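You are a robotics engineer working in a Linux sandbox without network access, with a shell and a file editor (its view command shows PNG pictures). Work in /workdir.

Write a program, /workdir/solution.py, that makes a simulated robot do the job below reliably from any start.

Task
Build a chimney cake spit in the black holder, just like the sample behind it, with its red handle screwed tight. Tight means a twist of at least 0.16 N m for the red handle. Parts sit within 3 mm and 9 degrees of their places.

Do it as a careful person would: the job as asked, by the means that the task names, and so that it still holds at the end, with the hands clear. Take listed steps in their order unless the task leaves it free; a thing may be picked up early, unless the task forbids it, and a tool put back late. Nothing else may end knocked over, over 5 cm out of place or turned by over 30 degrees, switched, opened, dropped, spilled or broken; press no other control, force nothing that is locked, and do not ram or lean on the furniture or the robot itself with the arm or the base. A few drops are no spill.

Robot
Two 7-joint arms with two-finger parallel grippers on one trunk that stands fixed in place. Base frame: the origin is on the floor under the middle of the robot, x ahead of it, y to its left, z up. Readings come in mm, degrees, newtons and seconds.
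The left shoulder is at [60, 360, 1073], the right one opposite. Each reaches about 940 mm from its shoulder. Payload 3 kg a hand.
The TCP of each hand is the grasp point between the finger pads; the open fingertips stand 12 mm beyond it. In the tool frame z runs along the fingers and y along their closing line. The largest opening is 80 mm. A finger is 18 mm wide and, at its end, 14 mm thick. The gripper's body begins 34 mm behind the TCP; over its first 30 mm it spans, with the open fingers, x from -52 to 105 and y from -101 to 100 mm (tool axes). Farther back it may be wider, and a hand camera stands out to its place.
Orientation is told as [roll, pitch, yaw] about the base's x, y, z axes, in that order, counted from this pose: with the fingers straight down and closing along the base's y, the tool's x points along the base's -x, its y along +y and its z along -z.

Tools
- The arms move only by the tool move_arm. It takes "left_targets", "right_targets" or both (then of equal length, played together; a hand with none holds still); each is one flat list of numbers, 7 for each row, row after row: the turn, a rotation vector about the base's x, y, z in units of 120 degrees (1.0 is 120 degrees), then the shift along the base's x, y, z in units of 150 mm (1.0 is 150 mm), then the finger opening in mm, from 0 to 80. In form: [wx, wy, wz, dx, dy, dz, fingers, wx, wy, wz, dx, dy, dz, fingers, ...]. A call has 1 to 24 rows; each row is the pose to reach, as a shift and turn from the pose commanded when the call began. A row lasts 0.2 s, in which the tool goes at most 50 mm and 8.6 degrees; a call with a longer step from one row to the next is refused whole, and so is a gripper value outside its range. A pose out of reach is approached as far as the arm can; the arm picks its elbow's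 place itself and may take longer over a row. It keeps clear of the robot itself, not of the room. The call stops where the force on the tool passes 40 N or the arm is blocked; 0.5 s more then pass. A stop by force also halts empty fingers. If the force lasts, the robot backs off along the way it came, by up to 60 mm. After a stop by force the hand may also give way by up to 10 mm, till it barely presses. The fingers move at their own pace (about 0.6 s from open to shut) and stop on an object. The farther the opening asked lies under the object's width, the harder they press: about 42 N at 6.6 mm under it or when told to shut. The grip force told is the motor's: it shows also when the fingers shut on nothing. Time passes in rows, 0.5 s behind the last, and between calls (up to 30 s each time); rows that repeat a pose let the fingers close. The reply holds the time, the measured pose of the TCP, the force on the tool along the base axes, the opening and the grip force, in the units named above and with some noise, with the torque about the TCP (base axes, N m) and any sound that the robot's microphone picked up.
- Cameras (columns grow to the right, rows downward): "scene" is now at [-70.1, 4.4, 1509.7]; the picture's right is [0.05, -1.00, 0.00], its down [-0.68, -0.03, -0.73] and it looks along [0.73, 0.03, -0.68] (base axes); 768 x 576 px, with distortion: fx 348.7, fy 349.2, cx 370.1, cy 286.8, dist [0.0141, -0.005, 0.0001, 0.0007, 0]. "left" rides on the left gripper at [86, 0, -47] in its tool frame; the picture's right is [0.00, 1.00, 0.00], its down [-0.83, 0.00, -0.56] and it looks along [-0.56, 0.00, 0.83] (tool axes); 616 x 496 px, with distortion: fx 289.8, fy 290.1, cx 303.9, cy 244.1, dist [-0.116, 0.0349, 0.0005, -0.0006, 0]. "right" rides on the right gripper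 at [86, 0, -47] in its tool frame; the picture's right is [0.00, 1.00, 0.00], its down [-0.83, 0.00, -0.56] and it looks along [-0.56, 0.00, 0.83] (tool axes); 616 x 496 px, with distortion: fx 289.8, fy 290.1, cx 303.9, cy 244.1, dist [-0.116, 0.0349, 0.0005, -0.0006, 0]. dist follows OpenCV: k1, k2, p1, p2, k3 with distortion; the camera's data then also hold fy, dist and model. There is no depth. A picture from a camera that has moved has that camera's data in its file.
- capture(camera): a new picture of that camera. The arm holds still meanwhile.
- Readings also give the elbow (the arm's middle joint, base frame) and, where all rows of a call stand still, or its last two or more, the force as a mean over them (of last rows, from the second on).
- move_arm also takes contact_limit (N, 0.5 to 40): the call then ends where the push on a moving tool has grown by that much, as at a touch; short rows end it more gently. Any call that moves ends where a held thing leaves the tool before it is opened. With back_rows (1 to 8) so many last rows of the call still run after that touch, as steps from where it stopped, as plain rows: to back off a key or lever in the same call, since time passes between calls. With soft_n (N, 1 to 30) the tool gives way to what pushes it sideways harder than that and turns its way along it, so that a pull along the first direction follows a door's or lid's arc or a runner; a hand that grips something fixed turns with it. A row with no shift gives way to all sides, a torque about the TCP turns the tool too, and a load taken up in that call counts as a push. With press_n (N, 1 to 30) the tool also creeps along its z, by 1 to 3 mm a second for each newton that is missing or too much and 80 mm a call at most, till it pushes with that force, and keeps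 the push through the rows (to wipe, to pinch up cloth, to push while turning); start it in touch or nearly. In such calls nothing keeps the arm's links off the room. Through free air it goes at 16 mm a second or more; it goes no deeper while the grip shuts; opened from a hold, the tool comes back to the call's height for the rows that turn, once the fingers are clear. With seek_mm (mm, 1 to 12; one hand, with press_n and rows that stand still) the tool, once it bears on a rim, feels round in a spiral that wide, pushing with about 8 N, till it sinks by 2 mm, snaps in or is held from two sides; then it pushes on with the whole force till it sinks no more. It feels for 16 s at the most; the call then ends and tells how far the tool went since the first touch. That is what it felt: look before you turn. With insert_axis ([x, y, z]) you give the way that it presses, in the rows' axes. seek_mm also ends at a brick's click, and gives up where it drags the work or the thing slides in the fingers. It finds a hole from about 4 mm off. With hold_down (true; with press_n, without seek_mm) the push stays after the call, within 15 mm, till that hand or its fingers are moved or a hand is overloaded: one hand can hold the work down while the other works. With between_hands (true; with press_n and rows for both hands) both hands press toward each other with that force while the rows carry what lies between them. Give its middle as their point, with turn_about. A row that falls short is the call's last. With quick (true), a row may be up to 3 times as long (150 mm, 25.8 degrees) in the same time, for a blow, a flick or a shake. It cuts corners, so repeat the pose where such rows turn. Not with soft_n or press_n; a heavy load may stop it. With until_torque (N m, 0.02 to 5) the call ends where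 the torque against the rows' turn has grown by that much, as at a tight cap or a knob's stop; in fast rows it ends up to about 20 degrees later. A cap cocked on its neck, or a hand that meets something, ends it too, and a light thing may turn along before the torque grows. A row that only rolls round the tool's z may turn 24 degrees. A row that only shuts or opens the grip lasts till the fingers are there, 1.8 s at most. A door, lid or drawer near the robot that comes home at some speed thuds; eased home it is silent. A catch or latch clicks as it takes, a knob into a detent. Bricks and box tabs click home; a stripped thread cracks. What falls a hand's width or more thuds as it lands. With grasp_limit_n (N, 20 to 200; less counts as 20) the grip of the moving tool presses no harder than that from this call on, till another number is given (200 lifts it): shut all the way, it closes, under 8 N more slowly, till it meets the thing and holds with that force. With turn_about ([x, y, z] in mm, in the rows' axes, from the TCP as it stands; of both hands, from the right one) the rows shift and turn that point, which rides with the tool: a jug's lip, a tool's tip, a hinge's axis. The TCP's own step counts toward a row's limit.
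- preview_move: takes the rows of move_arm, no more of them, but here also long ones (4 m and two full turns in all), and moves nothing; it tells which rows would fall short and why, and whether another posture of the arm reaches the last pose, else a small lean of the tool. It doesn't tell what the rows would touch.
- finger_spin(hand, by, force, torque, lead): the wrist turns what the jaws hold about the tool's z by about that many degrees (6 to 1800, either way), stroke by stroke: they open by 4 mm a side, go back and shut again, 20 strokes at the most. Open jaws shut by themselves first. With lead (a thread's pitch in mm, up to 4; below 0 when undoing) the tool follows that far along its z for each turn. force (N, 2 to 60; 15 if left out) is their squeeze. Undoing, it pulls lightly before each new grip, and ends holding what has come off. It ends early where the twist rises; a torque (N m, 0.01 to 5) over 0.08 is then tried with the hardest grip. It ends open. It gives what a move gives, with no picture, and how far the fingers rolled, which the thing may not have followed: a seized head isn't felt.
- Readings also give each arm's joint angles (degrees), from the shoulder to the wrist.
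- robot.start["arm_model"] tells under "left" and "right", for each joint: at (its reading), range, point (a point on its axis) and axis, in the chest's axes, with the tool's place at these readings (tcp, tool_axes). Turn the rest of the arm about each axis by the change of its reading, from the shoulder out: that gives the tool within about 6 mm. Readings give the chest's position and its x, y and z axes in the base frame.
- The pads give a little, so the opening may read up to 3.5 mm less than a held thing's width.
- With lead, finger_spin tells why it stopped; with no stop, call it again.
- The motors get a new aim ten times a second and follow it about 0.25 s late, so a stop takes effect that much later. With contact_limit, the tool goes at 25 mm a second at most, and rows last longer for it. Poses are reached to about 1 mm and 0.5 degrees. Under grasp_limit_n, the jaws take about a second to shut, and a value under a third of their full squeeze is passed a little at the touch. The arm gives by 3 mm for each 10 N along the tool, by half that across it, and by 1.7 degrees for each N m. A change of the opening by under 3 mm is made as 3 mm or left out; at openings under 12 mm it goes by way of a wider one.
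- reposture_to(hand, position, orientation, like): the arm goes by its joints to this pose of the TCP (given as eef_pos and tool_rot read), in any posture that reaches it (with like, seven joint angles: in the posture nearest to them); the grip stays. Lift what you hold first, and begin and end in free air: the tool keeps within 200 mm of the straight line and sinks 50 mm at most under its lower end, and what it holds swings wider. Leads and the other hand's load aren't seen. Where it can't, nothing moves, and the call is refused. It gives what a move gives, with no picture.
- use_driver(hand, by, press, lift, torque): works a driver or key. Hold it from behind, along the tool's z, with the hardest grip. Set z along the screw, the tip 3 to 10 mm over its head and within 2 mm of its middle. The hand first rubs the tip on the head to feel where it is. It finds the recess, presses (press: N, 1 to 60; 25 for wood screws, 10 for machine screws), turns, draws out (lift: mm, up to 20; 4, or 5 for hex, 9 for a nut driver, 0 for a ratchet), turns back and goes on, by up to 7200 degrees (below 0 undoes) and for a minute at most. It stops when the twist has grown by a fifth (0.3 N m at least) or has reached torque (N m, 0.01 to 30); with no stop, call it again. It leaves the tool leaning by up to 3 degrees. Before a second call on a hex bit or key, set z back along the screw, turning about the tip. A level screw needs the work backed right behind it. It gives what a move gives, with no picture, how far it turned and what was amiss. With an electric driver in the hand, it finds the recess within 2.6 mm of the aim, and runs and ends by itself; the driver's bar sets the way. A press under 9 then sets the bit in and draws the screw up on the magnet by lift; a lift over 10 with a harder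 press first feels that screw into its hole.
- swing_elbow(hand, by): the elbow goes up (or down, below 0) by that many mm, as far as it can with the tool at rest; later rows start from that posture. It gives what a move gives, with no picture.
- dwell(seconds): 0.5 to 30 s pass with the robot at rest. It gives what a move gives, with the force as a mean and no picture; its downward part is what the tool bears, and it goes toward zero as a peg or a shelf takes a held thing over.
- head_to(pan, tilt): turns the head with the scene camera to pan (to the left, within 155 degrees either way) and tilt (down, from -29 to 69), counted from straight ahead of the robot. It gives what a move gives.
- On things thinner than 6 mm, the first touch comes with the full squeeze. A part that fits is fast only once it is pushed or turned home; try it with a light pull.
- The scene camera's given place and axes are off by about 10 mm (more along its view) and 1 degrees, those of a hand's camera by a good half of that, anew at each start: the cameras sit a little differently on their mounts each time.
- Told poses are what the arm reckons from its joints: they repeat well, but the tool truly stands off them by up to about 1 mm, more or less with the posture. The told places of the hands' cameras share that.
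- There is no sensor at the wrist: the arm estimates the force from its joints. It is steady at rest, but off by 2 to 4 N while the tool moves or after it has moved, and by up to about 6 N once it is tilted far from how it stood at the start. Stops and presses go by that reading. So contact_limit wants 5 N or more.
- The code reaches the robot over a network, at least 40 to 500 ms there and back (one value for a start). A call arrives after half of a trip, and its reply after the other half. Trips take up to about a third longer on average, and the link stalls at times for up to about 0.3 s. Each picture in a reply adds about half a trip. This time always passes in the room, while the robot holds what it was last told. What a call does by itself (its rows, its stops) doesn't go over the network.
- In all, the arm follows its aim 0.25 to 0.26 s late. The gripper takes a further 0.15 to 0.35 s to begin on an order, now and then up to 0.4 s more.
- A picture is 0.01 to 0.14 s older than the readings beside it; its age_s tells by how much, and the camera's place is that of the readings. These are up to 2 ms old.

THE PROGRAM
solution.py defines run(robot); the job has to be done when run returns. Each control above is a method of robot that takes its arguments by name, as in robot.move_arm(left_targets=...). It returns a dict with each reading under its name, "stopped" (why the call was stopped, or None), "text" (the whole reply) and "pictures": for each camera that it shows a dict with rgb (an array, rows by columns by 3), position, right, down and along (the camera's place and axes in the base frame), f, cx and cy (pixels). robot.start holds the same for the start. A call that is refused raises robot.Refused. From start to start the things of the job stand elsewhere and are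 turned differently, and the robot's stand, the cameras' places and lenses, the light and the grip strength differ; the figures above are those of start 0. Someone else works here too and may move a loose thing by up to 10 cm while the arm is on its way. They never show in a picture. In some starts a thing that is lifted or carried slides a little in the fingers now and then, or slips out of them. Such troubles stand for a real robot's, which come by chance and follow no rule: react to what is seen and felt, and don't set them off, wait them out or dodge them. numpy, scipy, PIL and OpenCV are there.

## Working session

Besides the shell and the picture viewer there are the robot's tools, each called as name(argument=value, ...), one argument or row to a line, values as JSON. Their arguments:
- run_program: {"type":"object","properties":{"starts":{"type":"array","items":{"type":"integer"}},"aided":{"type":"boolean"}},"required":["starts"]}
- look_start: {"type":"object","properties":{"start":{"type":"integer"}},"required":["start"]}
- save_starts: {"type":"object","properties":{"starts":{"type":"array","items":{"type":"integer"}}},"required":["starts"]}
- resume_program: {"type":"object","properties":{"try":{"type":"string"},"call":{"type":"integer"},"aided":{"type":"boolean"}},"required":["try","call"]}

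Start 0 reads:
clock: 0.0
left_eef_pos: [486.3, 181.8, 1053.7]
left_tool_rot: [0.0, 0.0, -0.1]
left_ft_force: [0.0, 0.0, 0.0]
left_moment: [0.0, 0.0, 0.0]
left_finger_gap: 80.0
left_grip_force: 0.1
left_joint angles: [15.3, -13.6, 7.1, 136.3, 2.0, 57.2, 21.1]
left_elbow: [62.0, 348.9, 1398.9]
right_eef_pos: [485.0, -254.7, 1008.0]
right_tool_rot: [0.0, 0.0, 0.0]
right_ft_force: [0.0, 0.0, 0.0]
right_moment: [0.0, 0.0, 0.0]
right_finger_gap: 80.0
right_grip_force: 0.0
right_joint angles: [6.0, -14.2, 7.8, 144.2, 2.5, 49.9, 12.0]
right_elbow: [59.9, -349.0, 1398.9]
chest position: [0.1, 0.1, 1073.0]
chest axes: [[1.0, -0.0002, 0.0], [0.0002, 1.0, 0.0], [0.0, 0.0, 1.0]]
head pan, tilt: [2.7, 42.9]
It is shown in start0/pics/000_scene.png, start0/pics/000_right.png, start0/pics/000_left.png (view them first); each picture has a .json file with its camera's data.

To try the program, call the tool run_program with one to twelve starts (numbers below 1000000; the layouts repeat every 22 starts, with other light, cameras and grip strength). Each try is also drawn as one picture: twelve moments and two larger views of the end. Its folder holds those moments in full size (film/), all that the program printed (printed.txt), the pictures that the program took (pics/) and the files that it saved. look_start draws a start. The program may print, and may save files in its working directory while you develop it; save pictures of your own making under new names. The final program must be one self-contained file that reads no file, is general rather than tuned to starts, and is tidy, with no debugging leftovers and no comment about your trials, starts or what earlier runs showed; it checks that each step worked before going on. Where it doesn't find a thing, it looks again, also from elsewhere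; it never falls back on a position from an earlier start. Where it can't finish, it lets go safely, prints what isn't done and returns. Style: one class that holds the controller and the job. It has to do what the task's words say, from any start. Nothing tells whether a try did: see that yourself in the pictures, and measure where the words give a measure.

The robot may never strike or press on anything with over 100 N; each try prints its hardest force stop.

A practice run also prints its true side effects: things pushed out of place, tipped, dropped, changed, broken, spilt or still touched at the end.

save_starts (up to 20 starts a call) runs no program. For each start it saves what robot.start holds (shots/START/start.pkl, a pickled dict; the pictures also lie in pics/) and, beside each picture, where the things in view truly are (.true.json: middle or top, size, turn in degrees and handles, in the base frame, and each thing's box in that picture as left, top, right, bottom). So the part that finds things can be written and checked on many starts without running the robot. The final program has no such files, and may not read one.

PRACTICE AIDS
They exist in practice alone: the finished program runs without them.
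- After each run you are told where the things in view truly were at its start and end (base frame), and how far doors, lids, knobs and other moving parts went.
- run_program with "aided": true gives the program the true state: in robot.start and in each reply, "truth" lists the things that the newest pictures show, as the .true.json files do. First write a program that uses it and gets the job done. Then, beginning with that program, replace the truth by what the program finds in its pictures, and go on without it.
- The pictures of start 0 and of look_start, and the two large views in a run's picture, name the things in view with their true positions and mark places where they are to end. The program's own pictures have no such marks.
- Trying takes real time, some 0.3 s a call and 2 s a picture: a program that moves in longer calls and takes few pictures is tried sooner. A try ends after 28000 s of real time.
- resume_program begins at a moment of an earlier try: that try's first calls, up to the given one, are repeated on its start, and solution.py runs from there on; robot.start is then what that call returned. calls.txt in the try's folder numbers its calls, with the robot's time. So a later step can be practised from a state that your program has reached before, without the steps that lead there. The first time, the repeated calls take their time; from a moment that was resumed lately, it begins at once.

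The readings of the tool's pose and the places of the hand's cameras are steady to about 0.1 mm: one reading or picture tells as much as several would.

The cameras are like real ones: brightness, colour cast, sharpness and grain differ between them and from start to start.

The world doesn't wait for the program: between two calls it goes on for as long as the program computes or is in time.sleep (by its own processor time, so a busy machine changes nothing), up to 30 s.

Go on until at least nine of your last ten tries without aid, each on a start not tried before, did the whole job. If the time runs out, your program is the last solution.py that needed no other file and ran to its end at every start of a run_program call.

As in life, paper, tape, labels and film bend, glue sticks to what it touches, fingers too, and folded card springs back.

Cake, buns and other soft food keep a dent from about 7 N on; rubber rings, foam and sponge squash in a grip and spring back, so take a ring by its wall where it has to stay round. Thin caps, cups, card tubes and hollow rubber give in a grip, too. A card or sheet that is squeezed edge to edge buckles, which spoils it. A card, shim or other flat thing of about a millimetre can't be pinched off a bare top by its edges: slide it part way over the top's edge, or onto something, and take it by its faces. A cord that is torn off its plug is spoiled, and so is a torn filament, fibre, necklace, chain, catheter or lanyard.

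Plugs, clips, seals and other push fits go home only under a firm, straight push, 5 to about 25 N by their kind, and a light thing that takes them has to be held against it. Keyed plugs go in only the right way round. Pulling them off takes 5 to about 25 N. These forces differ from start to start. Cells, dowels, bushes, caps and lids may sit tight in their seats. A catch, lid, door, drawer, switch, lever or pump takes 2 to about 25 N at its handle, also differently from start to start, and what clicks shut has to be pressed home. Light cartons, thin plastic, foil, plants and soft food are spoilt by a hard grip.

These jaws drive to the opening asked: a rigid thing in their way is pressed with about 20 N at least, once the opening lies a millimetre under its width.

```bash
cd /workdir; ls -laR . | head -50; cat start0/pics/*.json; nproc; python3 -V
```

```text
.:
total 16
drwxr-xr-x  4 agent agent 4096 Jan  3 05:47 .
drwxr-xr-x 22 root  root  4096 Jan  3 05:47 ..
drwxr-xr-x  2 agent agent 4096 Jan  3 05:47 pics
drwxr-xr-x  3 agent agent 4096 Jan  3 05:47 start0

./pics:
total 8
drwxr-xr-x 2 agent agent 4096 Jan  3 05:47 .
drwxr-xr-x 4 agent agent 4096 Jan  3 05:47 ..

./start0:
total 12
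drwxr-xr-x 3 agent agent 4096 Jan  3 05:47 .
drwxr-xr-x 4 agent agent 4096 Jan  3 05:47 ..
drwxr-xr-x 2 agent agent 4096 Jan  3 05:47 pics

./start0/pics:
total 1372
drwxr-xr-x 2 agent agent   4096 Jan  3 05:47 .
drwxr-xr-x 3 agent agent   4096 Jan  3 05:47 ..
-rw-r--r-- 1 agent agent    272 Jan  1  1970 000_left.json
-rw-r--r-- 1 agent agent 365012 Jan  1  1970 000_left.png
-rw-r--r-- 1 agent agent    273 Jan  1  1970 000_right.json
-rw-r--r-- 1 agent agent 437658 Jan  1  1970 000_right.png
-rw-r--r-- 1 agent agent    270 Jan  1  1970 000_scene.json
-rw-r--r-- 1 agent agent 576597 Jan  1  1970 000_scene.png
{"position": [399.5, 181.9, 1101.6], "right": [-0.0007, 1.0, -0.0008], "down": [0.8266, 0.001, 0.5628], "along": [0.5628, -0.0003, -0.8266], "f": 289.8, "cx": 303.9, "cy": 244.1, "fy": 290.1, "dist": [-0.116, 0.0349, 0.0005, -0.0006, 0], "model": "radial", "age_s": 0.096}{"position": [398.4, -254.4, 1054.6], "right": [-0.001, 1.0, -0.0012], "down": [0.8267, 0.0014, 0.5627], "along": [0.5627, -0.0003, -0.8267], "f": 289.8, "cx": 303.9, "cy": 244.1, "fy": 290.1, "dist": [-0.116, 0.0349, 0.0005, -0.0006, 0], "model": "radial", "age_s": 0.082}{"position": [-70.1, 4.4, 1509.7], "right": [0.0467, -0.9989, 0.0], "down": [-0.6803, -0.0318, -0.7323], "along": [0.7315, 0.0342, -0.681], "f": 348.7, "cx": 370.1, "cy": 286.8, "fy": 349.2, "dist": [0.0141, -0.005, 0.0001, 0.0007, 0], "model": "radial", "age_s": 0.096}2
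Python 3.13.15
```

View /workdir/start0/pics/000_scene.png

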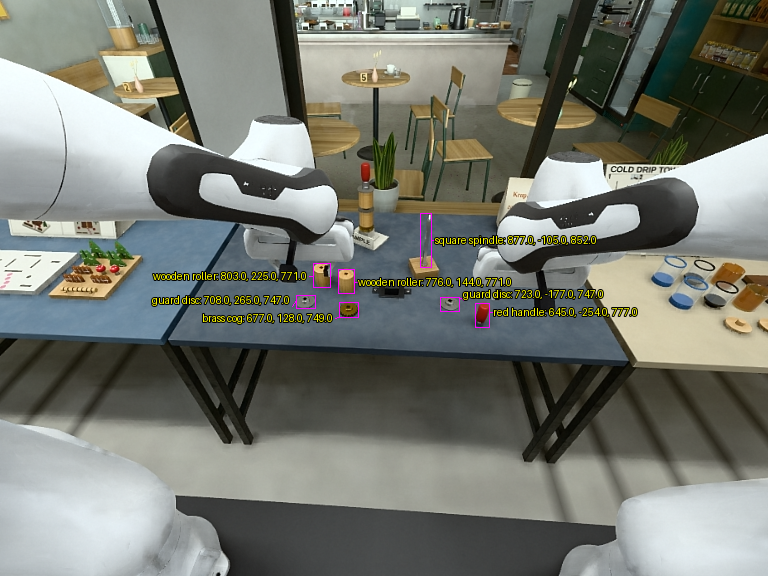

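View /workdir/start0/pics/000_right.png

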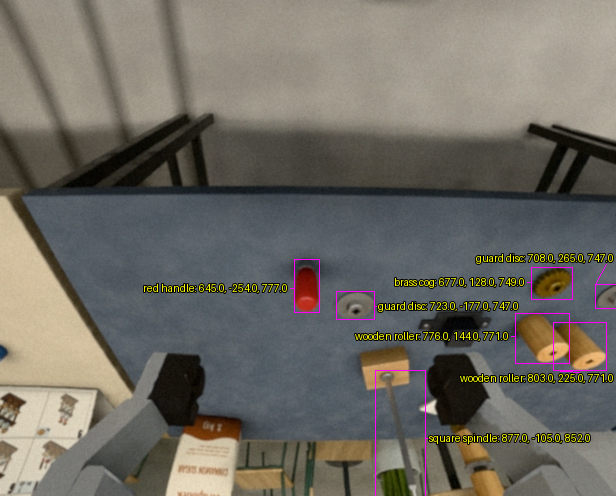

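View /workdir/start0/pics/000_left.png

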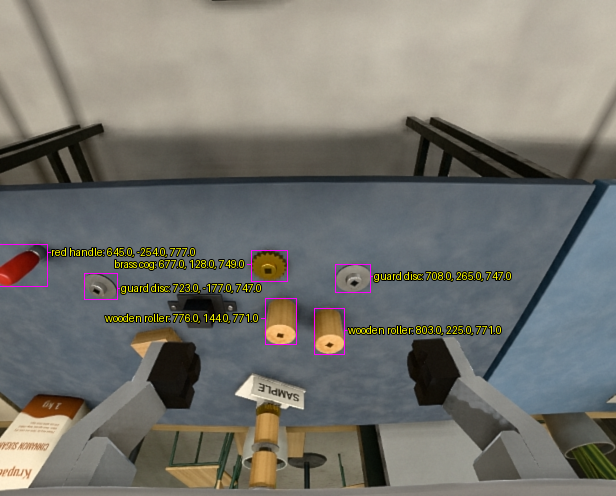

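save_starts(
  starts=[0,1,2,3,4,5,6,7,8,9,10,11],
)

```text
shots/0: start.pkl, pics/000_scene.true.json, pics/000_right.true.json, pics/000_left.true.json
shots/1: start.pkl, pics/000_scene.true.json, pics/000_right.true.json, pics/000_left.true.json
shots/2: start.pkl, pics/000_scene.true.json, pics/000_right.true.json, pics/000_left.true.json
shots/3: start.pkl, pics/000_scene.true.json, pics/000_right.true.json, pics/000_left.true.json
shots/4: start.pkl, pics/000_scene.true.json, pics/000_right.true.json, pics/000_left.true.json
shots/5: start.pkl, pics/000_scene.true.json, pics/000_right.true.json, pics/000_left.true.json
shots/6: start.pkl, pics/000_scene.true.json, pics/000_right.true.json, pics/000_left.true.json
shots/7: start.pkl, pics/000_scene.true.json, pics/000_right.true.json, pics/000_left.true.json
shots/8: start.pkl, pics/000_scene.true.json, pics/000_right.true.json, pics/000_left.true.json
shots/9: start.pkl, pics/000_scene.true.json, pics/000_right.true.json, pics/000_left.true.json
shots/10: start.pkl, pics/000_scene.true.json, pics/000_right.true.json, pics/000_left.true.json
shots/11: start.pkl, pics/000_scene.true.json, pics/000_right.true.json, pics/000_left.true.json
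```

look_start(
  start=1,
)

```text
clock: 0.0
left_eef_pos: [629.8, 302.8, 1038.2]
left_tool_rot: [0.0, 0.0, 0.0]
left_ft_force: [0.0, 0.0, 0.0]
left_moment: [0.0, 0.0, 0.0]
left_finger_gap: 80.2
left_grip_force: 0.1
left_joint angles: [5.6, 6.0, 0.1, 116.0, 0.0, 58.0, 5.7]
left_elbow: [175.0, 349.0, 1379.0]
right_eef_pos: [515.1, -173.6, 1005.1]
right_tool_rot: [0.0, -0.1, 0.0]
right_ft_force: [0.0, 0.0, 0.0]
right_moment: [0.0, 0.0, 0.0]
right_finger_gap: 80.2
right_grip_force: 0.1
right_joint angles: [17.2, -4.8, 5.0, 134.6, 0.5, 50.1, 21.9]
right_elbow: [110.8, -336.8, 1395.1]
chest position: [-0.1, -0.2, 1072.9]
chest axes: [[1.0, -0.0002, 0.0], [0.0002, 1.0, 0.0], [0.0, 0.0, 1.0]]
head pan, tilt: [0.3, 40.9]
pictures: runs/002_start1/pics/000_scene.png, runs/002_start1/pics/000_right.png, runs/002_start1/pics/000_left.png
```

```bash
cd /workdir; cat shots/0/pics/000_scene.true.json; echo; cat shots/1/pics/000_scene.true.json; echo; ls shots/0/pics; python3 -c "
import pickle
d=pickle.load(open('shots/0/start.pkl','rb'))
for k,v in d.items():
    if k=='pictures':
        for c,p in v.items(): print(c,{a:(b.shape if a=='rgb' else b) for a,b in p.items()})
    else: print(repr(k),v)
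"
```

```text
{"time_s": 0.0, "things": [{"name": "square spindle", "centre": [877.0, -105.0, 852.0], "size": [26.0, 26.0, 215.0], "yaw": -75.0, "tilt": 0, "foot_top_z": [745.0, 960.0], "box": [420, 213, 431, 267]}, {"name": "brass cog", "centre": [677.0, 128.0, 749.0], "size": [54.0, 54.0, 18.0], "yaw": -91.0, "tilt": 0, "foot_top_z": [740.0, 758.0], "box": [339, 302, 358, 317]}, {"name": "wooden roller", "centre": [776.0, 144.0, 771.0], "size": [50.0, 50.0, 62.0], "yaw": -106.0, "tilt": 0, "foot_top_z": [740.0, 802.0], "box": [338, 269, 354, 293]}, {"name": "guard disc", "centre": [723.0, -177.0, 747.0], "size": [58.0, 58.0, 14.0], "yaw": -41.0, "tilt": 0, "foot_top_z": [740.0, 754.0], "box": [440, 297, 459, 311]}, {"name": "wooden roller", "centre": [803.0, 225.0, 771.0], "size": [50.0, 50.0, 62.0], "yaw": -124.0, "tilt": 0, "foot_top_z": [740.0, 802.0], "box": [313, 263, 330, 287]}, {"name": "guard disc", "centre": [708.0, 265.0, 747.0], "size": [58.0, 58.0, 14.0], "yaw": -126.0, "tilt": 0, "foot_top_z": [740.0, 754.0], "box": [296, 295, 315, 308]}, {"name": "red handle", "centre": [645.0, -254.0, 777.0], "size": [30.0, 30.0, 75.0], "yaw": -97.0, "tilt": 0, "foot_top_z": [740.0, 815.0], "box": [475, 303, 489, 327]}]}
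{"time_s": 0.0, "things": [{"name": "square spindle", "centre": [825.0, -134.0, 852.0], "size": [26.0, 26.0, 215.0], "yaw": -124.0, "tilt": 0, "foot_top_z": [745.0, 960.0], "box": [412, 226, 422, 280]}, {"name": "brass cog", "centre": [674.0, 93.0, 749.0], "size": [54.0, 54.0, 18.0], "yaw": -74.0, "tilt": 0, "foot_top_z": [740.0, 758.0], "box": [334, 310, 353, 326]}, {"name": "wooden roller", "centre": [801.0, 110.0, 771.0], "size": [50.0, 50.0, 62.0], "yaw": -109.0, "tilt": 0, "foot_top_z": [740.0, 802.0], "box": [331, 271, 349, 296]}, {"name": "guard disc", "centre": [643.0, -44.0, 747.0], "size": [58.0, 58.0, 14.0], "yaw": -83.0, "tilt": 0, "foot_top_z": [740.0, 754.0], "box": [380, 318, 401, 334]}, {"name": "wooden roller", "centre": [801.0, 296.0, 771.0], "size": [50.0, 50.0, 62.0], "yaw": -134.0, "tilt": 0, "foot_top_z": [740.0, 802.0], "box": [271, 272, 290, 297]}, {"name": "guard disc", "centre": [662.0, 292.0, 747.0], "size": [58.0, 58.0, 14.0], "yaw": -101.0, "tilt": 0, "foot_top_z": [740.0, 754.0], "box": [265, 315, 285, 331]}, {"name": "red handle", "centre": [734.0, -215.0, 777.0], "size": [30.0, 30.0, 75.0], "yaw": -76.0, "tilt": 0, "foot_top_z": [740.0, 815.0], "box": [441, 283, 453, 306]}, {"name": "sample spit", "centre": [951.0, 229.0, 886.0], "size": [140.0, 100.0, 293.0], "yaw": -72.0, "tilt": 0, "foot_top_z": [740.0, 1033.0], "box": [287, 183, 331, 275]}, {"name": "spindle block", "centre": [825.0, -134.0, 755.0], "size": [80.0, 80.0, 30.0], "yaw": -124.0, "tilt": 0, "foot_top_z": [740.0, 770.0], "box": [399, 269, 430, 296]}]}
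000_left.json
000_left.png
000_left.true.json
000_right.json
000_right.png
000_right.true.json
000_scene.json
000_scene.png
000_scene.true.json
'stopped' None
'text' clock: 0.0
left_eef_pos: [486.3, 181.8, 1053.7]
left_tool_rot: [0.0, 0.0, -0.1]
left_ft_force: [0.0, 0.0, 0.0]
left_moment: [0.0, 0.0, 0.0]
left_finger_gap: 80.0
left_grip_force: 0.1
left_joint angles: [15.3, -13.6, 7.1, 136.3, 2.0, 57.2, 21.1]
left_elbow: [62.0, 348.9, 1398.9]
right_eef_pos: [485.0, -254.7, 1008.0]
right_tool_rot: [0.0, 0.0, 0.0]
right_ft_force: [0.0, 0.0, 0.0]
right_moment: [0.0, 0.0, 0.0]
right_finger_gap: 80.0
right_grip_force: 0.0
right_joint angles: [6.0, -14.2, 7.8, 144.2, 2.5, 49.9, 12.0]
right_elbow: [59.9, -349.0, 1398.9]
chest position: [0.1, 0.1, 1073.0]
chest axes: [[1.0, -0.0002, 0.0], [0.0002, 1.0, 0.0], [0.0, 0.0, 1.0]]
head pan, tilt: [2.7, 42.9]
'clock' 0.0
'left_eef_pos' [486.3, 181.8, 1053.7]
'left_tool_rot' [0.0, 0.0, -0.1]
'left_ft_force' [0.0, 0.0, 0.0]
'left_moment' [0.0, 0.0, 0.0]
'left_finger_gap' 80.0
'left_grip_force' 0.1
'left_joint angles' [15.3, -13.6, 7.1, 136.3, 2.0, 57.2, 21.1]
'left_elbow' [62.0, 348.9, 1398.9]
'right_eef_pos' [485.0, -254.7, 1008.0]
'right_tool_rot' [0.0, 0.0, 0.0]
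'right_ft_force' [0.0, 0.0, 0.0]
'right_moment' [0.0, 0.0, 0.0]
'right_finger_gap' 80.0
'right_grip_force' 0.0
'right_joint angles' [6.0, -14.2, 7.8, 144.2, 2.5, 49.9, 12.0]
'right_elbow' [59.9, -349.0, 1398.9]
'chest position' [0.1, 0.1, 1073.0]
'chest axes' [[1.0, -0.0002, 0.0], [0.0002, 1.0, 0.0], [0.0, 0.0, 1.0]]
'head pan, tilt' [2.7, 42.9]
scene {'position': array([ -70.1,    4.4, 1509.7]), 'right': array([ 0.0467, -0.9989,  0.    ]), 'down': array([-0.6803, -0.0318, -0.7323]), 'along': array([ 0.7315,  0.0342, -0.681 ]), 'f': 348.7, 'cx': 370.1, 'cy': 286.8, 'fy': 349.2, 'dist': array([ 0.0141, -0.005 ,  0.0001,  0.0007,  0.    ]), 'model': 'radial', 'age_s': 0.096, 'rgb': (576, 768, 3)}
right {'position': array([ 398.4, -254.4, 1054.6]), 'right': array([-0.001 ,  1.    , -0.0012]), 'down': array([0.8267, 0.0014, 0.5627]), 'along': array([ 5.627e-01, -3.000e-04, -8.267e-01]), 'f': 289.8, 'cx': 303.9, 'cy': 244.1, 'fy': 290.1, 'dist': array([-0.116 ,  0.0349,  0.0005, -0.0006,  0.    ]), 'model': 'radial', 'age_s': 0.082, 'rgb': (496, 616, 3)}
left {'position': array([ 399.5,  181.9, 1101.6]), 'right': array([-7.e-04,  1.e+00, -8.e-04]), 'down': array([0.8266, 0.001 , 0.5628]), 'along': array([ 5.628e-01, -3.000e-04, -8.266e-01]), 'f': 289.8, 'cx': 303.9, 'cy': 244.1, 'fy': 290.1, 'dist': array([-0.116 ,  0.0349,  0.0005, -0.0006,  0.    ]), 'model': 'radial', 'age_s': 0.096, 'rgb': (496, 616, 3)}
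'arm_model' {'left': {'at': [15.31, -13.62, 7.08, 136.32, 1.96, 57.21, 21.09], 'range': [[-164.0, 164.0], [-99.0, 99.0], [-164.0, 164.0], [6.0, 174.0], [-164.0, 164.0], [-33.0, 179.0], [-209.0, 119.0]], 'point': [[60.0, 360.0, 0.0], [60.0, 360.0, 0.0], [-11.8, 379.7, 307.1], [62.3, 348.8, 326.4], [404.0, 213.7, 187.8], [404.0, 213.7, 187.8], [486.1, 182.0, 80.8]], 'axis': [[0.0, 0.0, -1.0], [0.2641, 0.9645, 0.0], [0.2271, -0.0622, -0.9719], [0.3777, 0.9255, 0.029], [-0.7842, 0.3031, 0.5415], [0.3606, 0.9327, 0.0003], [-0.0002, -0.0002, 1.0]], 'slides': [False, False, False, False, False, False, False], 'tcp': [486.1, 182.0, -19.2], 'tool_axes': [[-1.0, 0.0008, -0.0002], [0.0008, 1.0, 0.0002], [0.0002, 0.0002, -1.0]]}, 'right': {'at': [6.02, -14.2, 7.85, 144.23, 2.51, 49.85, 12.03], 'range': [[-164.0, 164.0], [-99.0, 99.0], [-164.0, 164.0], [6.0, 174.0], [-164.0, 164.0], [-33.0, 179.0], [-209.0, 119.0]], 'point': [[60.0, -360.0, 0.0], [60.0, -360.0, 0.0], [-17.1, -368.1, 306.3], [60.5, -348.6, 326.4], [398.9, -272.9, 142.0], [398.9, -272.9, 142.0], [485.0, -254.6, 35.0]], 'axis': [[0.0, 0.0, 1.0], [-0.105, 0.9945, 0.0], [-0.244, -0.0258, 0.9694], [-0.2356, 0.9713, -0.0335], [0.7479, 0.1592, -0.6444], [-0.2081, 0.9781, 0.0001], [0.0004, 0.0002, -1.0]], 'slides': [False, False, False, False, False, False, False], 'tcp': [485.1, -254.6, -65.0], 'tool_axes': [[-1.0, 0.0004, -0.0004], [0.0004, 1.0, 0.0001], [0.0004, 0.0002, -1.0]]}}
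```

View /workdir/runs/002_start1/pics/000_scene.png

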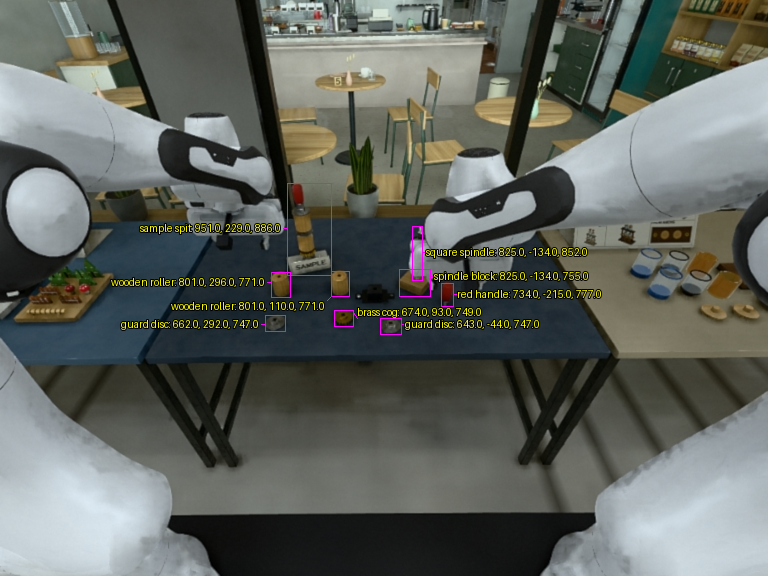

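save_starts(
  starts=[12,13,14,15,16,17,18,19,20,21],
)

```text
shots/12: start.pkl, pics/000_scene.true.json, pics/000_right.true.json, pics/000_left.true.json
shots/13: start.pkl, pics/000_scene.true.json, pics/000_right.true.json, pics/000_left.true.json
shots/14: start.pkl, pics/000_scene.true.json, pics/000_right.true.json, pics/000_left.true.json
shots/15: start.pkl, pics/000_scene.true.json, pics/000_right.true.json, pics/000_left.true.json
shots/16: start.pkl, pics/000_scene.true.json, pics/000_right.true.json, pics/000_left.true.json
shots/17: start.pkl, pics/000_scene.true.json, pics/000_right.true.json, pics/000_left.true.json
shots/18: start.pkl, pics/000_scene.true.json, pics/000_right.true.json, pics/000_left.true.json
shots/19: start.pkl, pics/000_scene.true.json, pics/000_right.true.json, pics/000_left.true.json
shots/20: start.pkl, pics/000_scene.true.json, pics/000_right.true.json, pics/000_left.true.json
shots/21: start.pkl, pics/000_scene.true.json, pics/000_right.true.json, pics/000_left.true.json
```

```bash
cd /workdir; mkdir -p dev; cat > dev/tab.py <<'E'
import json,glob,pickle
for s in range(22):
    th={}
    for f in glob.glob(f'shots/{s}/pics/*.true.json'):
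        for t in json.load(open(f))['things']:
            th[(t['name'],tuple(t['centre']))]=t
    d=pickle.load(open(f'shots/{s}/start.pkl','rb'))
    print(s,d['left_eef_pos'],d['right_eef_pos'],d['head pan, tilt'],d['chest position'])
    for k,t in sorted(th.items()):
        print('    ',t['name'],t['centre'],t['size'],t['yaw'],t['tilt'],t['foot_top_z'],{a:b for a,b in t.items() if a not in('name','centre','size','yaw','tilt','foot_top_z','box')})
E
python3 dev/tab.py | awk 'NR<=60'; python3 dev/tab.py | grep '^ ' | sed 's/\[.*//' | sort | uniq -c
python3 - <<'E'
import pickle,cv2,numpy as np
ims=[]
for s in range(22):
    d=pickle.load(open(f'/workdir/shots/{s}/start.pkl','rb'))
    im=d['pictures']['scene']['rgb'][140:380,200:560]
    im=cv2.resize(im,None,fx=1.4,fy=1.4,interpolation=cv2.INTER_CUBIC).copy()
    cv2.putText(im,str(s),(5,25),0,1,(255,255,0),2)
    ims.append(im)
ims+= [ims[0]*0]*2
for k in range(2):
    a=ims[k*12:k*12+12]
    cv2.imwrite(f'/workdir/dev/m{k}.png',np.vstack([np.hstack(a[i*3:i*3+3]) for i in range(4)])[...,::-1])
E
```

```text
0 [486.3, 181.8, 1053.7] [485.0, -254.7, 1008.0] [2.7, 42.9] [0.1, 0.1, 1073.0]
     brass cog [677.0, 128.0, 749.0] [54.0, 54.0, 18.0] -91.0 0 [740.0, 758.0] {}
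     guard disc [708.0, 265.0, 747.0] [58.0, 58.0, 14.0] -126.0 0 [740.0, 754.0] {}
     guard disc [723.0, -177.0, 747.0] [58.0, 58.0, 14.0] -41.0 0 [740.0, 754.0] {}
     red handle [645.0, -254.0, 777.0] [30.0, 30.0, 75.0] -97.0 0 [740.0, 815.0] {}
     square spindle [877.0, -105.0, 852.0] [26.0, 26.0, 215.0] -75.0 0 [745.0, 960.0] {}
     wooden roller [776.0, 144.0, 771.0] [50.0, 50.0, 62.0] -106.0 0 [740.0, 802.0] {}
     wooden roller [803.0, 225.0, 771.0] [50.0, 50.0, 62.0] -124.0 0 [740.0, 802.0] {}
1 [629.8, 302.8, 1038.2] [515.1, -173.6, 1005.1] [0.3, 40.9] [-0.1, -0.2, 1072.9]
     brass cog [674.0, 93.0, 749.0] [54.0, 54.0, 18.0] -74.0 0 [740.0, 758.0] {}
     guard disc [643.0, -44.0, 747.0] [58.0, 58.0, 14.0] -83.0 0 [740.0, 754.0] {}
     guard disc [662.0, 292.0, 747.0] [58.0, 58.0, 14.0] -101.0 0 [740.0, 754.0] {}
     red handle [734.0, -215.0, 777.0] [30.0, 30.0, 75.0] -76.0 0 [740.0, 815.0] {}
     sample spit [951.0, 229.0, 886.0] [140.0, 100.0, 293.0] -72.0 0 [740.0, 1033.0] {}
     spindle block [825.0, -134.0, 755.0] [80.0, 80.0, 30.0] -124.0 0 [740.0, 770.0] {}
     square spindle [825.0, -134.0, 852.0] [26.0, 26.0, 215.0] -124.0 0 [745.0, 960.0] {}
     wooden roller [801.0, 110.0, 771.0] [50.0, 50.0, 62.0] -109.0 0 [740.0, 802.0] {}
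     wooden roller [801.0, 296.0, 771.0] [50.0, 50.0, 62.0] -134.0 0 [740.0, 802.0] {}
2 [583.9, 243.9, 1037.5] [479.3, -250.5, 1041.4] [-7.7, 33.7] [0.1, 0.1, 1072.9]
     brass cog [671.0, 90.0, 749.0] [54.0, 54.0, 18.0] -62.0 0 [740.0, 758.0] {}
     guard disc [601.0, 205.0, 747.0] [58.0, 58.0, 14.0] -98.0 0 [740.0, 754.0] {}
     guard disc [721.0, -208.0, 747.0] [58.0, 58.0, 14.0] -49.0 0 [740.0, 754.0] {}
     red handle [603.0, -166.0, 777.0] [30.0, 30.0, 75.0] -120.0 0 [740.0, 815.0] {}
     sample spit [952.0, 241.0, 886.0] [140.0, 100.0, 293.0] -118.0 0 [740.0, 1033.0] {}
     square spindle [914.0, -185.0, 852.0] [26.0, 26.0, 215.0] -113.0 0 [745.0, 960.0] {}
     wooden roller [792.0, 209.0, 771.0] [50.0, 50.0, 62.0] -85.0 0 [740.0, 802.0] {}
     wooden roller [809.0, 108.0, 771.0] [50.0, 50.0, 62.0] -56.0 0 [740.0, 802.0] {}
3 [575.2, 239.5, 1083.5] [583.3, -239.3, 1103.7] [-1.6, 41.0] [0.2, 0.0, 1073.0]
     brass cog [633.0, 85.0, 749.0] [54.0, 54.0, 18.0] -99.0 0 [740.0, 758.0] {}
     guard disc [651.0, 227.0, 747.0] [58.0, 58.0, 14.0] -81.0 0 [740.0, 754.0] {}
     guard disc [755.0, -139.0, 747.0] [58.0, 58.0, 14.0] -87.0 0 [740.0, 754.0] {}
     red handle [718.0, -276.0, 777.0] [30.0, 30.0, 75.0] -101.0 0 [740.0, 815.0] {}
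     square spindle [895.0, -130.0, 852.0] [26.0, 26.0, 215.0] -119.0 0 [745.0, 960.0] {}
     wooden roller [823.0, 136.0, 771.0] [50.0, 50.0, 62.0] -43.0 0 [740.0, 802.0] {}
     wooden roller [851.0, 234.0, 771.0] [50.0, 50.0, 62.0] -150.0 0 [740.0, 802.0] {}
4 [652.7, 228.1, 1026.6] [560.0, -240.7, 1020.4] [1.7, 40.5] [-0.2, -0.0, 1073.1]
     brass cog [716.0, 65.0, 749.0] [54.0, 54.0, 18.0] -73.0 0 [740.0, 758.0] {}
     guard disc [671.0, 165.0, 747.0] [58.0, 58.0, 14.0] -107.0 0 [740.0, 754.0] {}
     guard disc [678.0, -30.0, 747.0] [58.0, 58.0, 14.0] -45.0 0 [740.0, 754.0] {}
     red handle [619.0, -247.0, 777.0] [30.0, 30.0, 75.0] -74.0 0 [740.0, 815.0] {}
     sample spit [995.0, 148.0, 886.0] [140.0, 100.0, 293.0] -54.0 0 [740.0, 1033.0] {}
     spindle block [847.0, -123.0, 755.0] [80.0, 80.0, 30.0] -85.0 0 [740.0, 770.0] {}
     square spindle [847.0, -123.0, 852.0] [26.0, 26.0, 215.0] -85.0 0 [745.0, 960.0] {}
     wooden roller [755.0, 276.0, 771.0] [50.0, 50.0, 62.0] -148.0 0 [740.0, 802.0] {}
     wooden roller [782.0, 175.0, 771.0] [50.0, 50.0, 62.0] -50.0 0 [740.0, 802.0] {}
5 [562.6, 263.0, 1074.8] [507.5, -240.2, 1060.8] [4.3, 44.1] [0.2, 0.1, 1072.9]
     brass cog [732.0, 130.0, 749.0] [54.0, 54.0, 18.0] -78.0 0 [740.0, 758.0] {}
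     guard disc [614.0, -84.0, 747.0] [58.0, 58.0, 14.0] -67.0 0 [740.0, 754.0] {}
     guard disc [713.0, 259.0, 747.0] [58.0, 58.0, 14.0] -108.0 0 [740.0, 754.0] {}
     red handle [717.0, -200.0, 777.0] [30.0, 30.0, 75.0] -74.0 0 [740.0, 815.0] {}
     spindle block [815.0, -220.0, 755.0] [80.0, 80.0, 30.0] -76.0 0 [740.0, 770.0] {}
     square spindle [815.0, -220.0, 852.0] [26.0, 26.0, 215.0] -76.0 0 [745.0, 960.0] {}
     wooden roller [844.0, 138.0, 771.0] [50.0, 50.0, 62.0] -44.0 0 [740.0, 802.0] {}
     wooden roller [850.0, 280.0, 771.0] [50.0, 50.0, 62.0] -117.0 0 [740.0, 802.0] {}
6 [644.8, 197.7, 1088.7] [632.0, -262.9, 1043.2] [1.6, 42.0] [0.1, -0.2, 1073.0]
     brass cog [684.0, 16.0, 749.0] [54.0, 54.0, 18.0] -89.0 0 [740.0, 758.0] {}
     guard disc [620.0, 253.0, 747.0] [58.0, 58.0, 14.0] -125.0 0 [740.0, 754.0] {}
     guard disc [691.0, -194.0, 747.0] [58.0, 58.0, 14.0] -29.0 0 [740.0, 754.0] {}
     red handle [644.0, -305.0, 777.0] [30.0, 30.0, 75.0] -103.0 0 [740.0, 815.0] {}
     sample spit [937.0, 70.0, 886.0] [140.0, 100.0, 293.0] -88.0 0 [740.0, 1033.0] {}
     22      brass cog 
     44      guard disc 
     22      red handle 
      8      sample spit 
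     14      spindle block 
     22      square spindle 
      1      wooden lid 
     44      wooden roller 
```

View /workdir/dev/m0.png

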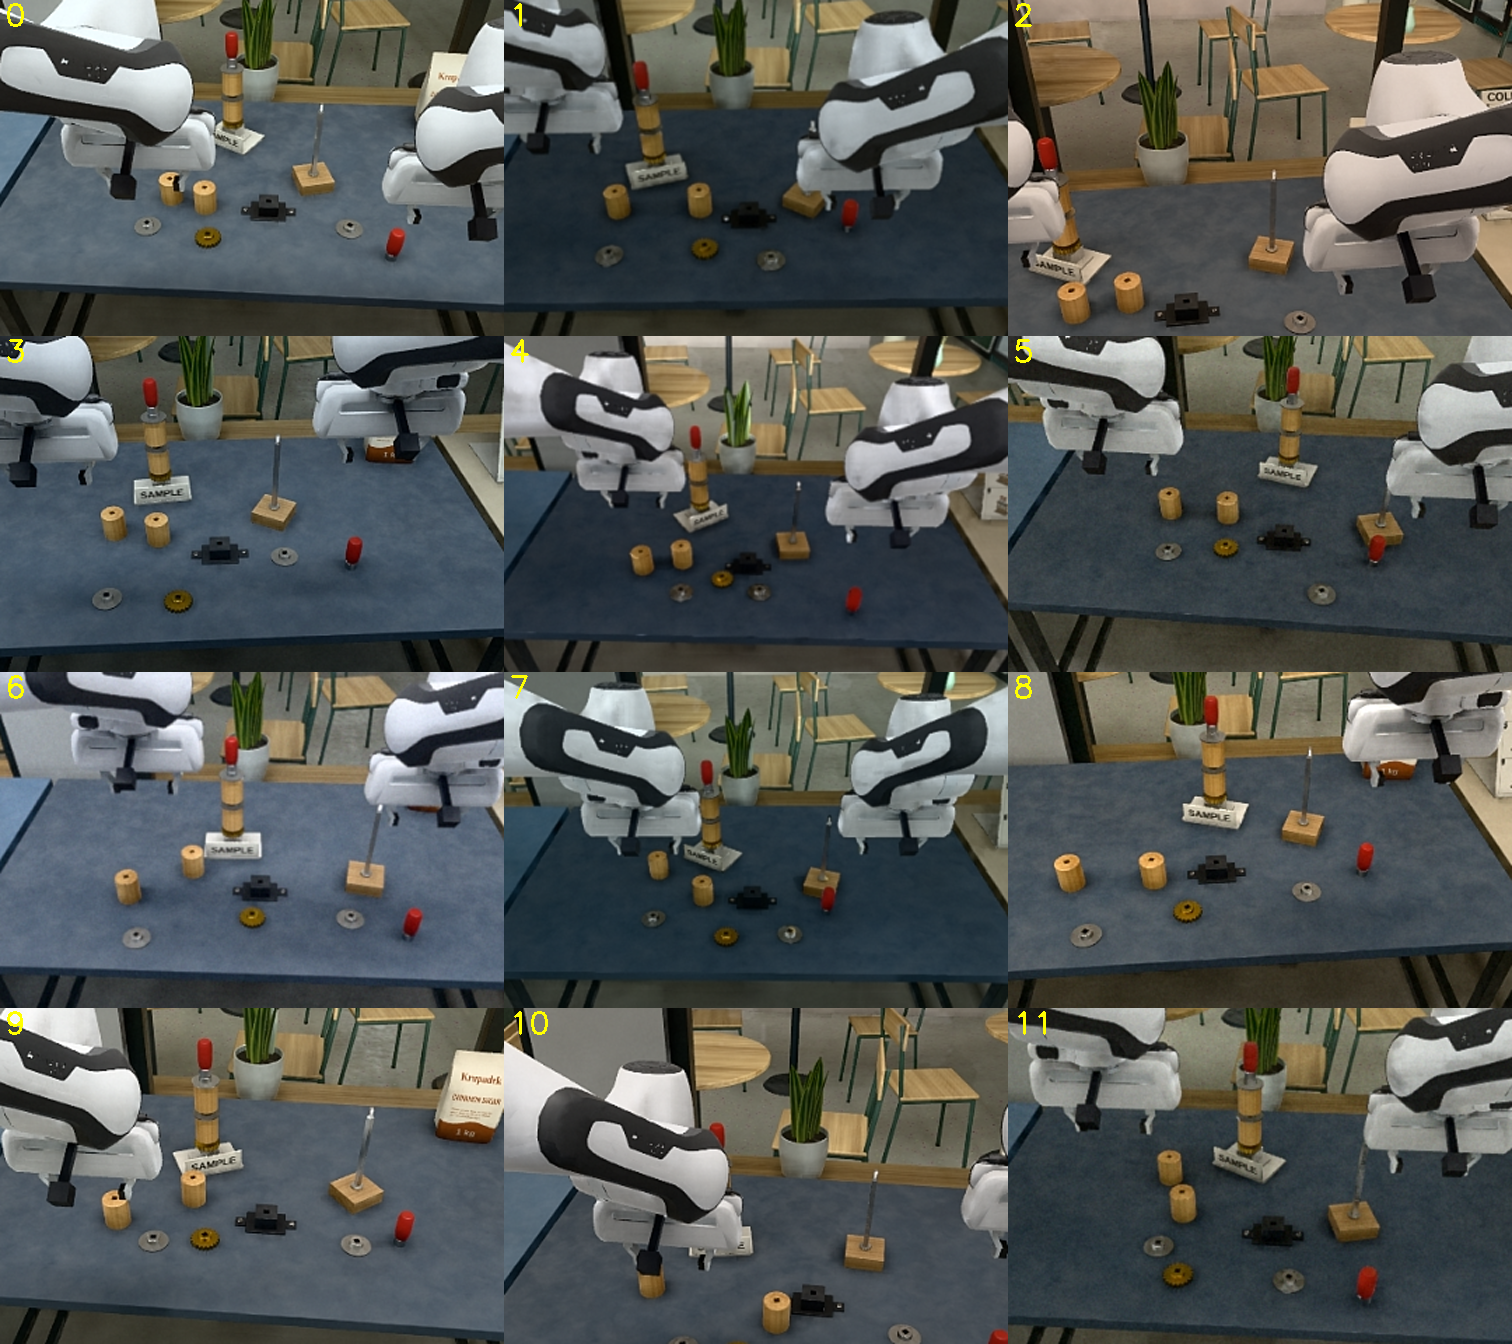

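```bash
cd /workdir; cat > dev/tab2.py <<'E'
import json,glob,pickle,numpy as np,collections
R=collections.defaultdict(list)
for s in range(22):
    th={}
    for f in glob.glob(f'shots/{s}/pics/*.true.json'):
        for t in json.load(open(f))['things']:
            th[(t['name'],tuple(t['centre']))]=t
    L=[t for t in th.values() if t['name'] not in('spindle block','sample spit','wooden lid')]
    dm=min((np.hypot(a['centre'][0]-b['centre'][0],a['centre'][1]-b['centre'][1]),a['name'],b['name']) for a in L for b in L if a is not b)
    print(s,dm,[ (t['name'][:3],t['centre'][:2],t['yaw']) for t in sorted(L,key=lambda t:t['name'])])
    for t in th.values():
        n=t['name']
        if n=='guard disc': n+='L' if t['centre'][1]>50 else 'R'
        R[n].append(t['centre']+[t['yaw']]+t['size']+t['foot_top_z'])
for n,v in R.items():
    v=np.array(v); print(n,len(v),v.min(0),v.max(0))
E
python3 dev/tab2.py | sed 's/\.0//g; s/np.float64//'
```

```text
0 ((85.38149682454625), 'wooden roller', 'wooden roller') [('bra', [677, 128], -91), ('gua', [723, -177], -41), ('gua', [708, 265], -126), ('red', [645, -254], -97), ('squ', [877, -105], -75), ('woo', [776, 144], -106), ('woo', [803, 225], -124)]
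1 ((121.82774724995944), 'red handle', 'square spindle') [('bra', [674, 93], -74), ('gua', [643, -44], -83), ('gua', [662, 292], -101), ('red', [734, -215], -76), ('squ', [825, -134], -124), ('woo', [801, 110], -109), ('woo', [801, 296], -134)]
2 ((102.42070103255493), 'wooden roller', 'wooden roller') [('bra', [671, 90], -62), ('gua', [721, -208], -49), ('gua', [601, 205], -98), ('red', [603, -166], -120), ('squ', [914, -185], -113), ('woo', [809, 108], -56), ('woo', [792, 209], -85)]
3 ((101.92153844992725), 'wooden roller', 'wooden roller') [('bra', [633, 85], -99), ('gua', [755, -139], -87), ('gua', [651, 227], -81), ('red', [718, -276], -101), ('squ', [895, -130], -119), ('woo', [823, 136], -43), ('woo', [851, 234], -150)]
4 ((102.31813133555558), 'brass cog', 'guard disc') [('bra', [716, 65], -73), ('gua', [678, -30], -45), ('gua', [671, 165], -107), ('red', [619, -247], -74), ('squ', [847, -123], -85), ('woo', [782, 175], -50), ('woo', [755, 276], -148)]
5 ((100199980003999), 'red handle', 'square spindle') [('bra', [732, 130], -78), ('gua', [614, -84], -67), ('gua', [713, 259], -108), ('red', [717, -200], -74), ('squ', [815, -220], -76), ('woo', [844, 138], -44), ('woo', [850, 280], -117)]
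6 ((120.5404496424333), 'guard disc', 'red handle') [('bra', [684, 16], -89), ('gua', [691, -194], -29), ('gua', [620, 253], -125), ('red', [644, -305], -103), ('squ', [809, -239], -102), ('woo', [836, 159], -60), ('woo', [743, 293], -152)]
7 ((942127418834527), 'red handle', 'square spindle') [('bra', [641, 60], -85), ('gua', [654, -89], -29), ('gua', [705, 243], -131), ('red', [730, -183], -92), ('squ', [824, -181], -109), ('woo', [776, 126], -71), ('woo', [883, 257], -93)]
8 ((119.6202324023825), 'brass cog', 'wooden roller') [('bra', [658, 61], -58), ('gua', [700, -182], -65), ('gua', [613, 252], -125), ('red', [748, -309], -121), ('squ', [898, -204], -113), ('woo', [755, 131], -104), ('woo', [760, 300], -154)]
9 ((87.47571091451616), 'guard disc', 'red handle') [('bra', [710, 116], -52), ('gua', [723, -177], -78), ('gua', [699, 215], -85), ('red', [739, -263], -89), ('squ', [871, -186], -54), ('woo', [830, 154], -59), ('woo', [750, 297], -84)]
10 ((1017917688624102), 'brass cog', 'guard disc') [('bra', [622, 127], -85), ('gua', [708, -171], -54), ('gua', [626, 228], -74), ('red', [662, -313], -88), ('squ', [933, -106], -95), ('woo', [709, 66], -77), ('woo', [773, 324], -136)]
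11 ((90.97252332435328), 'brass cog', 'guard disc') [('bra', [647, 171], -99), ('gua', [648, -33], -28), ('gua', [723, 221], -92), ('red', [611, -165], -63), ('squ', [807, -161], -77), ('woo', [822, 186], -85), ('woo', [943, 232], -105)]
12 ((77.31752712031083), 'brass cog', 'guard disc') [('bra', [701, 180], -83), ('gua', [787, -141], -65), ('gua', [694, 257], -84), ('red', [724, -303], -84), ('squ', [916, -135], -92), ('woo', [822, 164], -98), ('woo', [769, 277], -90)]
13 ((90.52071586106685), 'guard disc', 'red handle') [('bra', [608, 70], -71), ('gua', [670, -162], -51), ('gua', [685, 195], -66), ('red', [695, -249], -130), ('squ', [869, -150], -79), ('woo', [806, 168], -93), ('woo', [713, 282], -100)]
14 ((90.13878188659973), 'guard disc', 'red handle') [('bra', [602, 104], -64), ('gua', [711, -207], -47), ('gua', [654, 264], -113), ('red', [681, -292], -109), ('squ', [835, -232], -98), ('woo', [739, 190], -67), ('woo', [837, 299], -106)]
15 ((97.30878685915265), 'guard disc', 'red handle') [('bra', [615, 82], -39), ('gua', [628, -112], -88), ('gua', [720, 222], -66), ('red', [690, -187], -102), ('squ', [826, -132], -108), ('woo', [733, 105], -61), ('woo', [884, 281], -122)]
16 ((81.41252974819048), 'wooden roller', 'wooden roller') [('bra', [626, 87], -36), ('gua', [690, -54], -65), ('gua', [714, 227], -81), ('red', [826, -296], -92), ('squ', [811, -175], -62), ('woo', [777, 132], -90), ('woo', [849, 170], -103)]
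17 ((90.60905032059435), 'brass cog', 'wooden roller') [('bra', [733, 164], -53), ('gua', [637, -35], -25), ('gua', [611, 242], -83), ('red', [650, -166], -110), ('squ', [927, -168], -113), ('woo', [716, 75], -89), ('woo', [849, 323], -120)]
18 ((990505037623081), 'brass cog', 'wooden roller') [('bra', [651, 141], -92), ('gua', [665, -125], -26), ('gua', [709, 294], -82), ('red', [716, -335], -70), ('squ', [863, -152], -119), ('woo', [742, 102], -68), ('woo', [861, 311], -130)]
19 ((932150289046077), 'wooden roller', 'wooden roller') [('bra', [682, 73], -59), ('gua', [683, -63], -50), ('gua', [688, 238], -110), ('red', [864, -306], -81), ('squ', [845, -171], -80), ('woo', [829, 115], -88), ('woo', [831, 208], -155)]
20 ((97.51410154434076), 'brass cog', 'wooden roller') [('bra', [770, 91], -94), ('gua', [639, -129], -65), ('gua', [666, 122], -100), ('red', [797, -238], -111), ('squ', [848, -121], -70), ('woo', [760, 188], -84), ('woo', [808, 299], -129)]
21 ((106.23088063270491), 'guard disc', 'wooden roller') [('bra', [831, 78], -45), ('gua', [638, -48], -63), ('gua', [728, 270], -90), ('red', [736, -159], -129), ('squ', [913, -141], -88), ('woo', [713, 114], -92), ('woo', [817, 212], -112)]
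square spindle 22 [ 807. -239.  852. -124.   26.   26.  215.  745.  960.] [ 933. -105.  852.  -54.   26.   26.  215.  745.  960.]
brass cog 22 [602.  16. 749. -99.  54.  54.  18. 740. 758.] [831. 180. 749. -36.  54.  54.  18. 740. 758.]
wooden roller 44 [ 709.   66.  771. -155.   50.   50.   62.  740.  802.] [943. 324. 771. -43.  50.  50.  62. 740. 802.]
guard discR 22 [ 614. -208.  747.  -88.   58.   58.   14.  740.  754.] [787. -30. 747. -25.  58.  58.  14. 740. 754.]
guard discL 22 [ 601.  122.  747. -131.   58.   58.   14.  740.  754.] [728. 294. 747. -66.  58.  58.  14. 740. 754.]
red handle 22 [ 603. -335.  777. -130.   30.   30.   75.  740.  815.] [ 864. -159.  777.  -63.   30.   30.   75.  740.  815.]
sample spit 8 [ 918.    8.  886. -120.  140.  100.  293.  740. 1033.] [ 995.  241.  886.  -54.  140.  100.  293.  740. 1033.]
spindle block 14 [ 807. -239.  755. -124.   80.   80.   30.  740.  770.] [ 927. -121.  755.  -62.   80.   80.   30.  740.  770.]
wooden lid 1 [ 675. -970.  753.  -90.   58.   58.   27.  740.  767.] [ 675. -970.  753.  -90.   58.   58.   27.  740.  767.]
```

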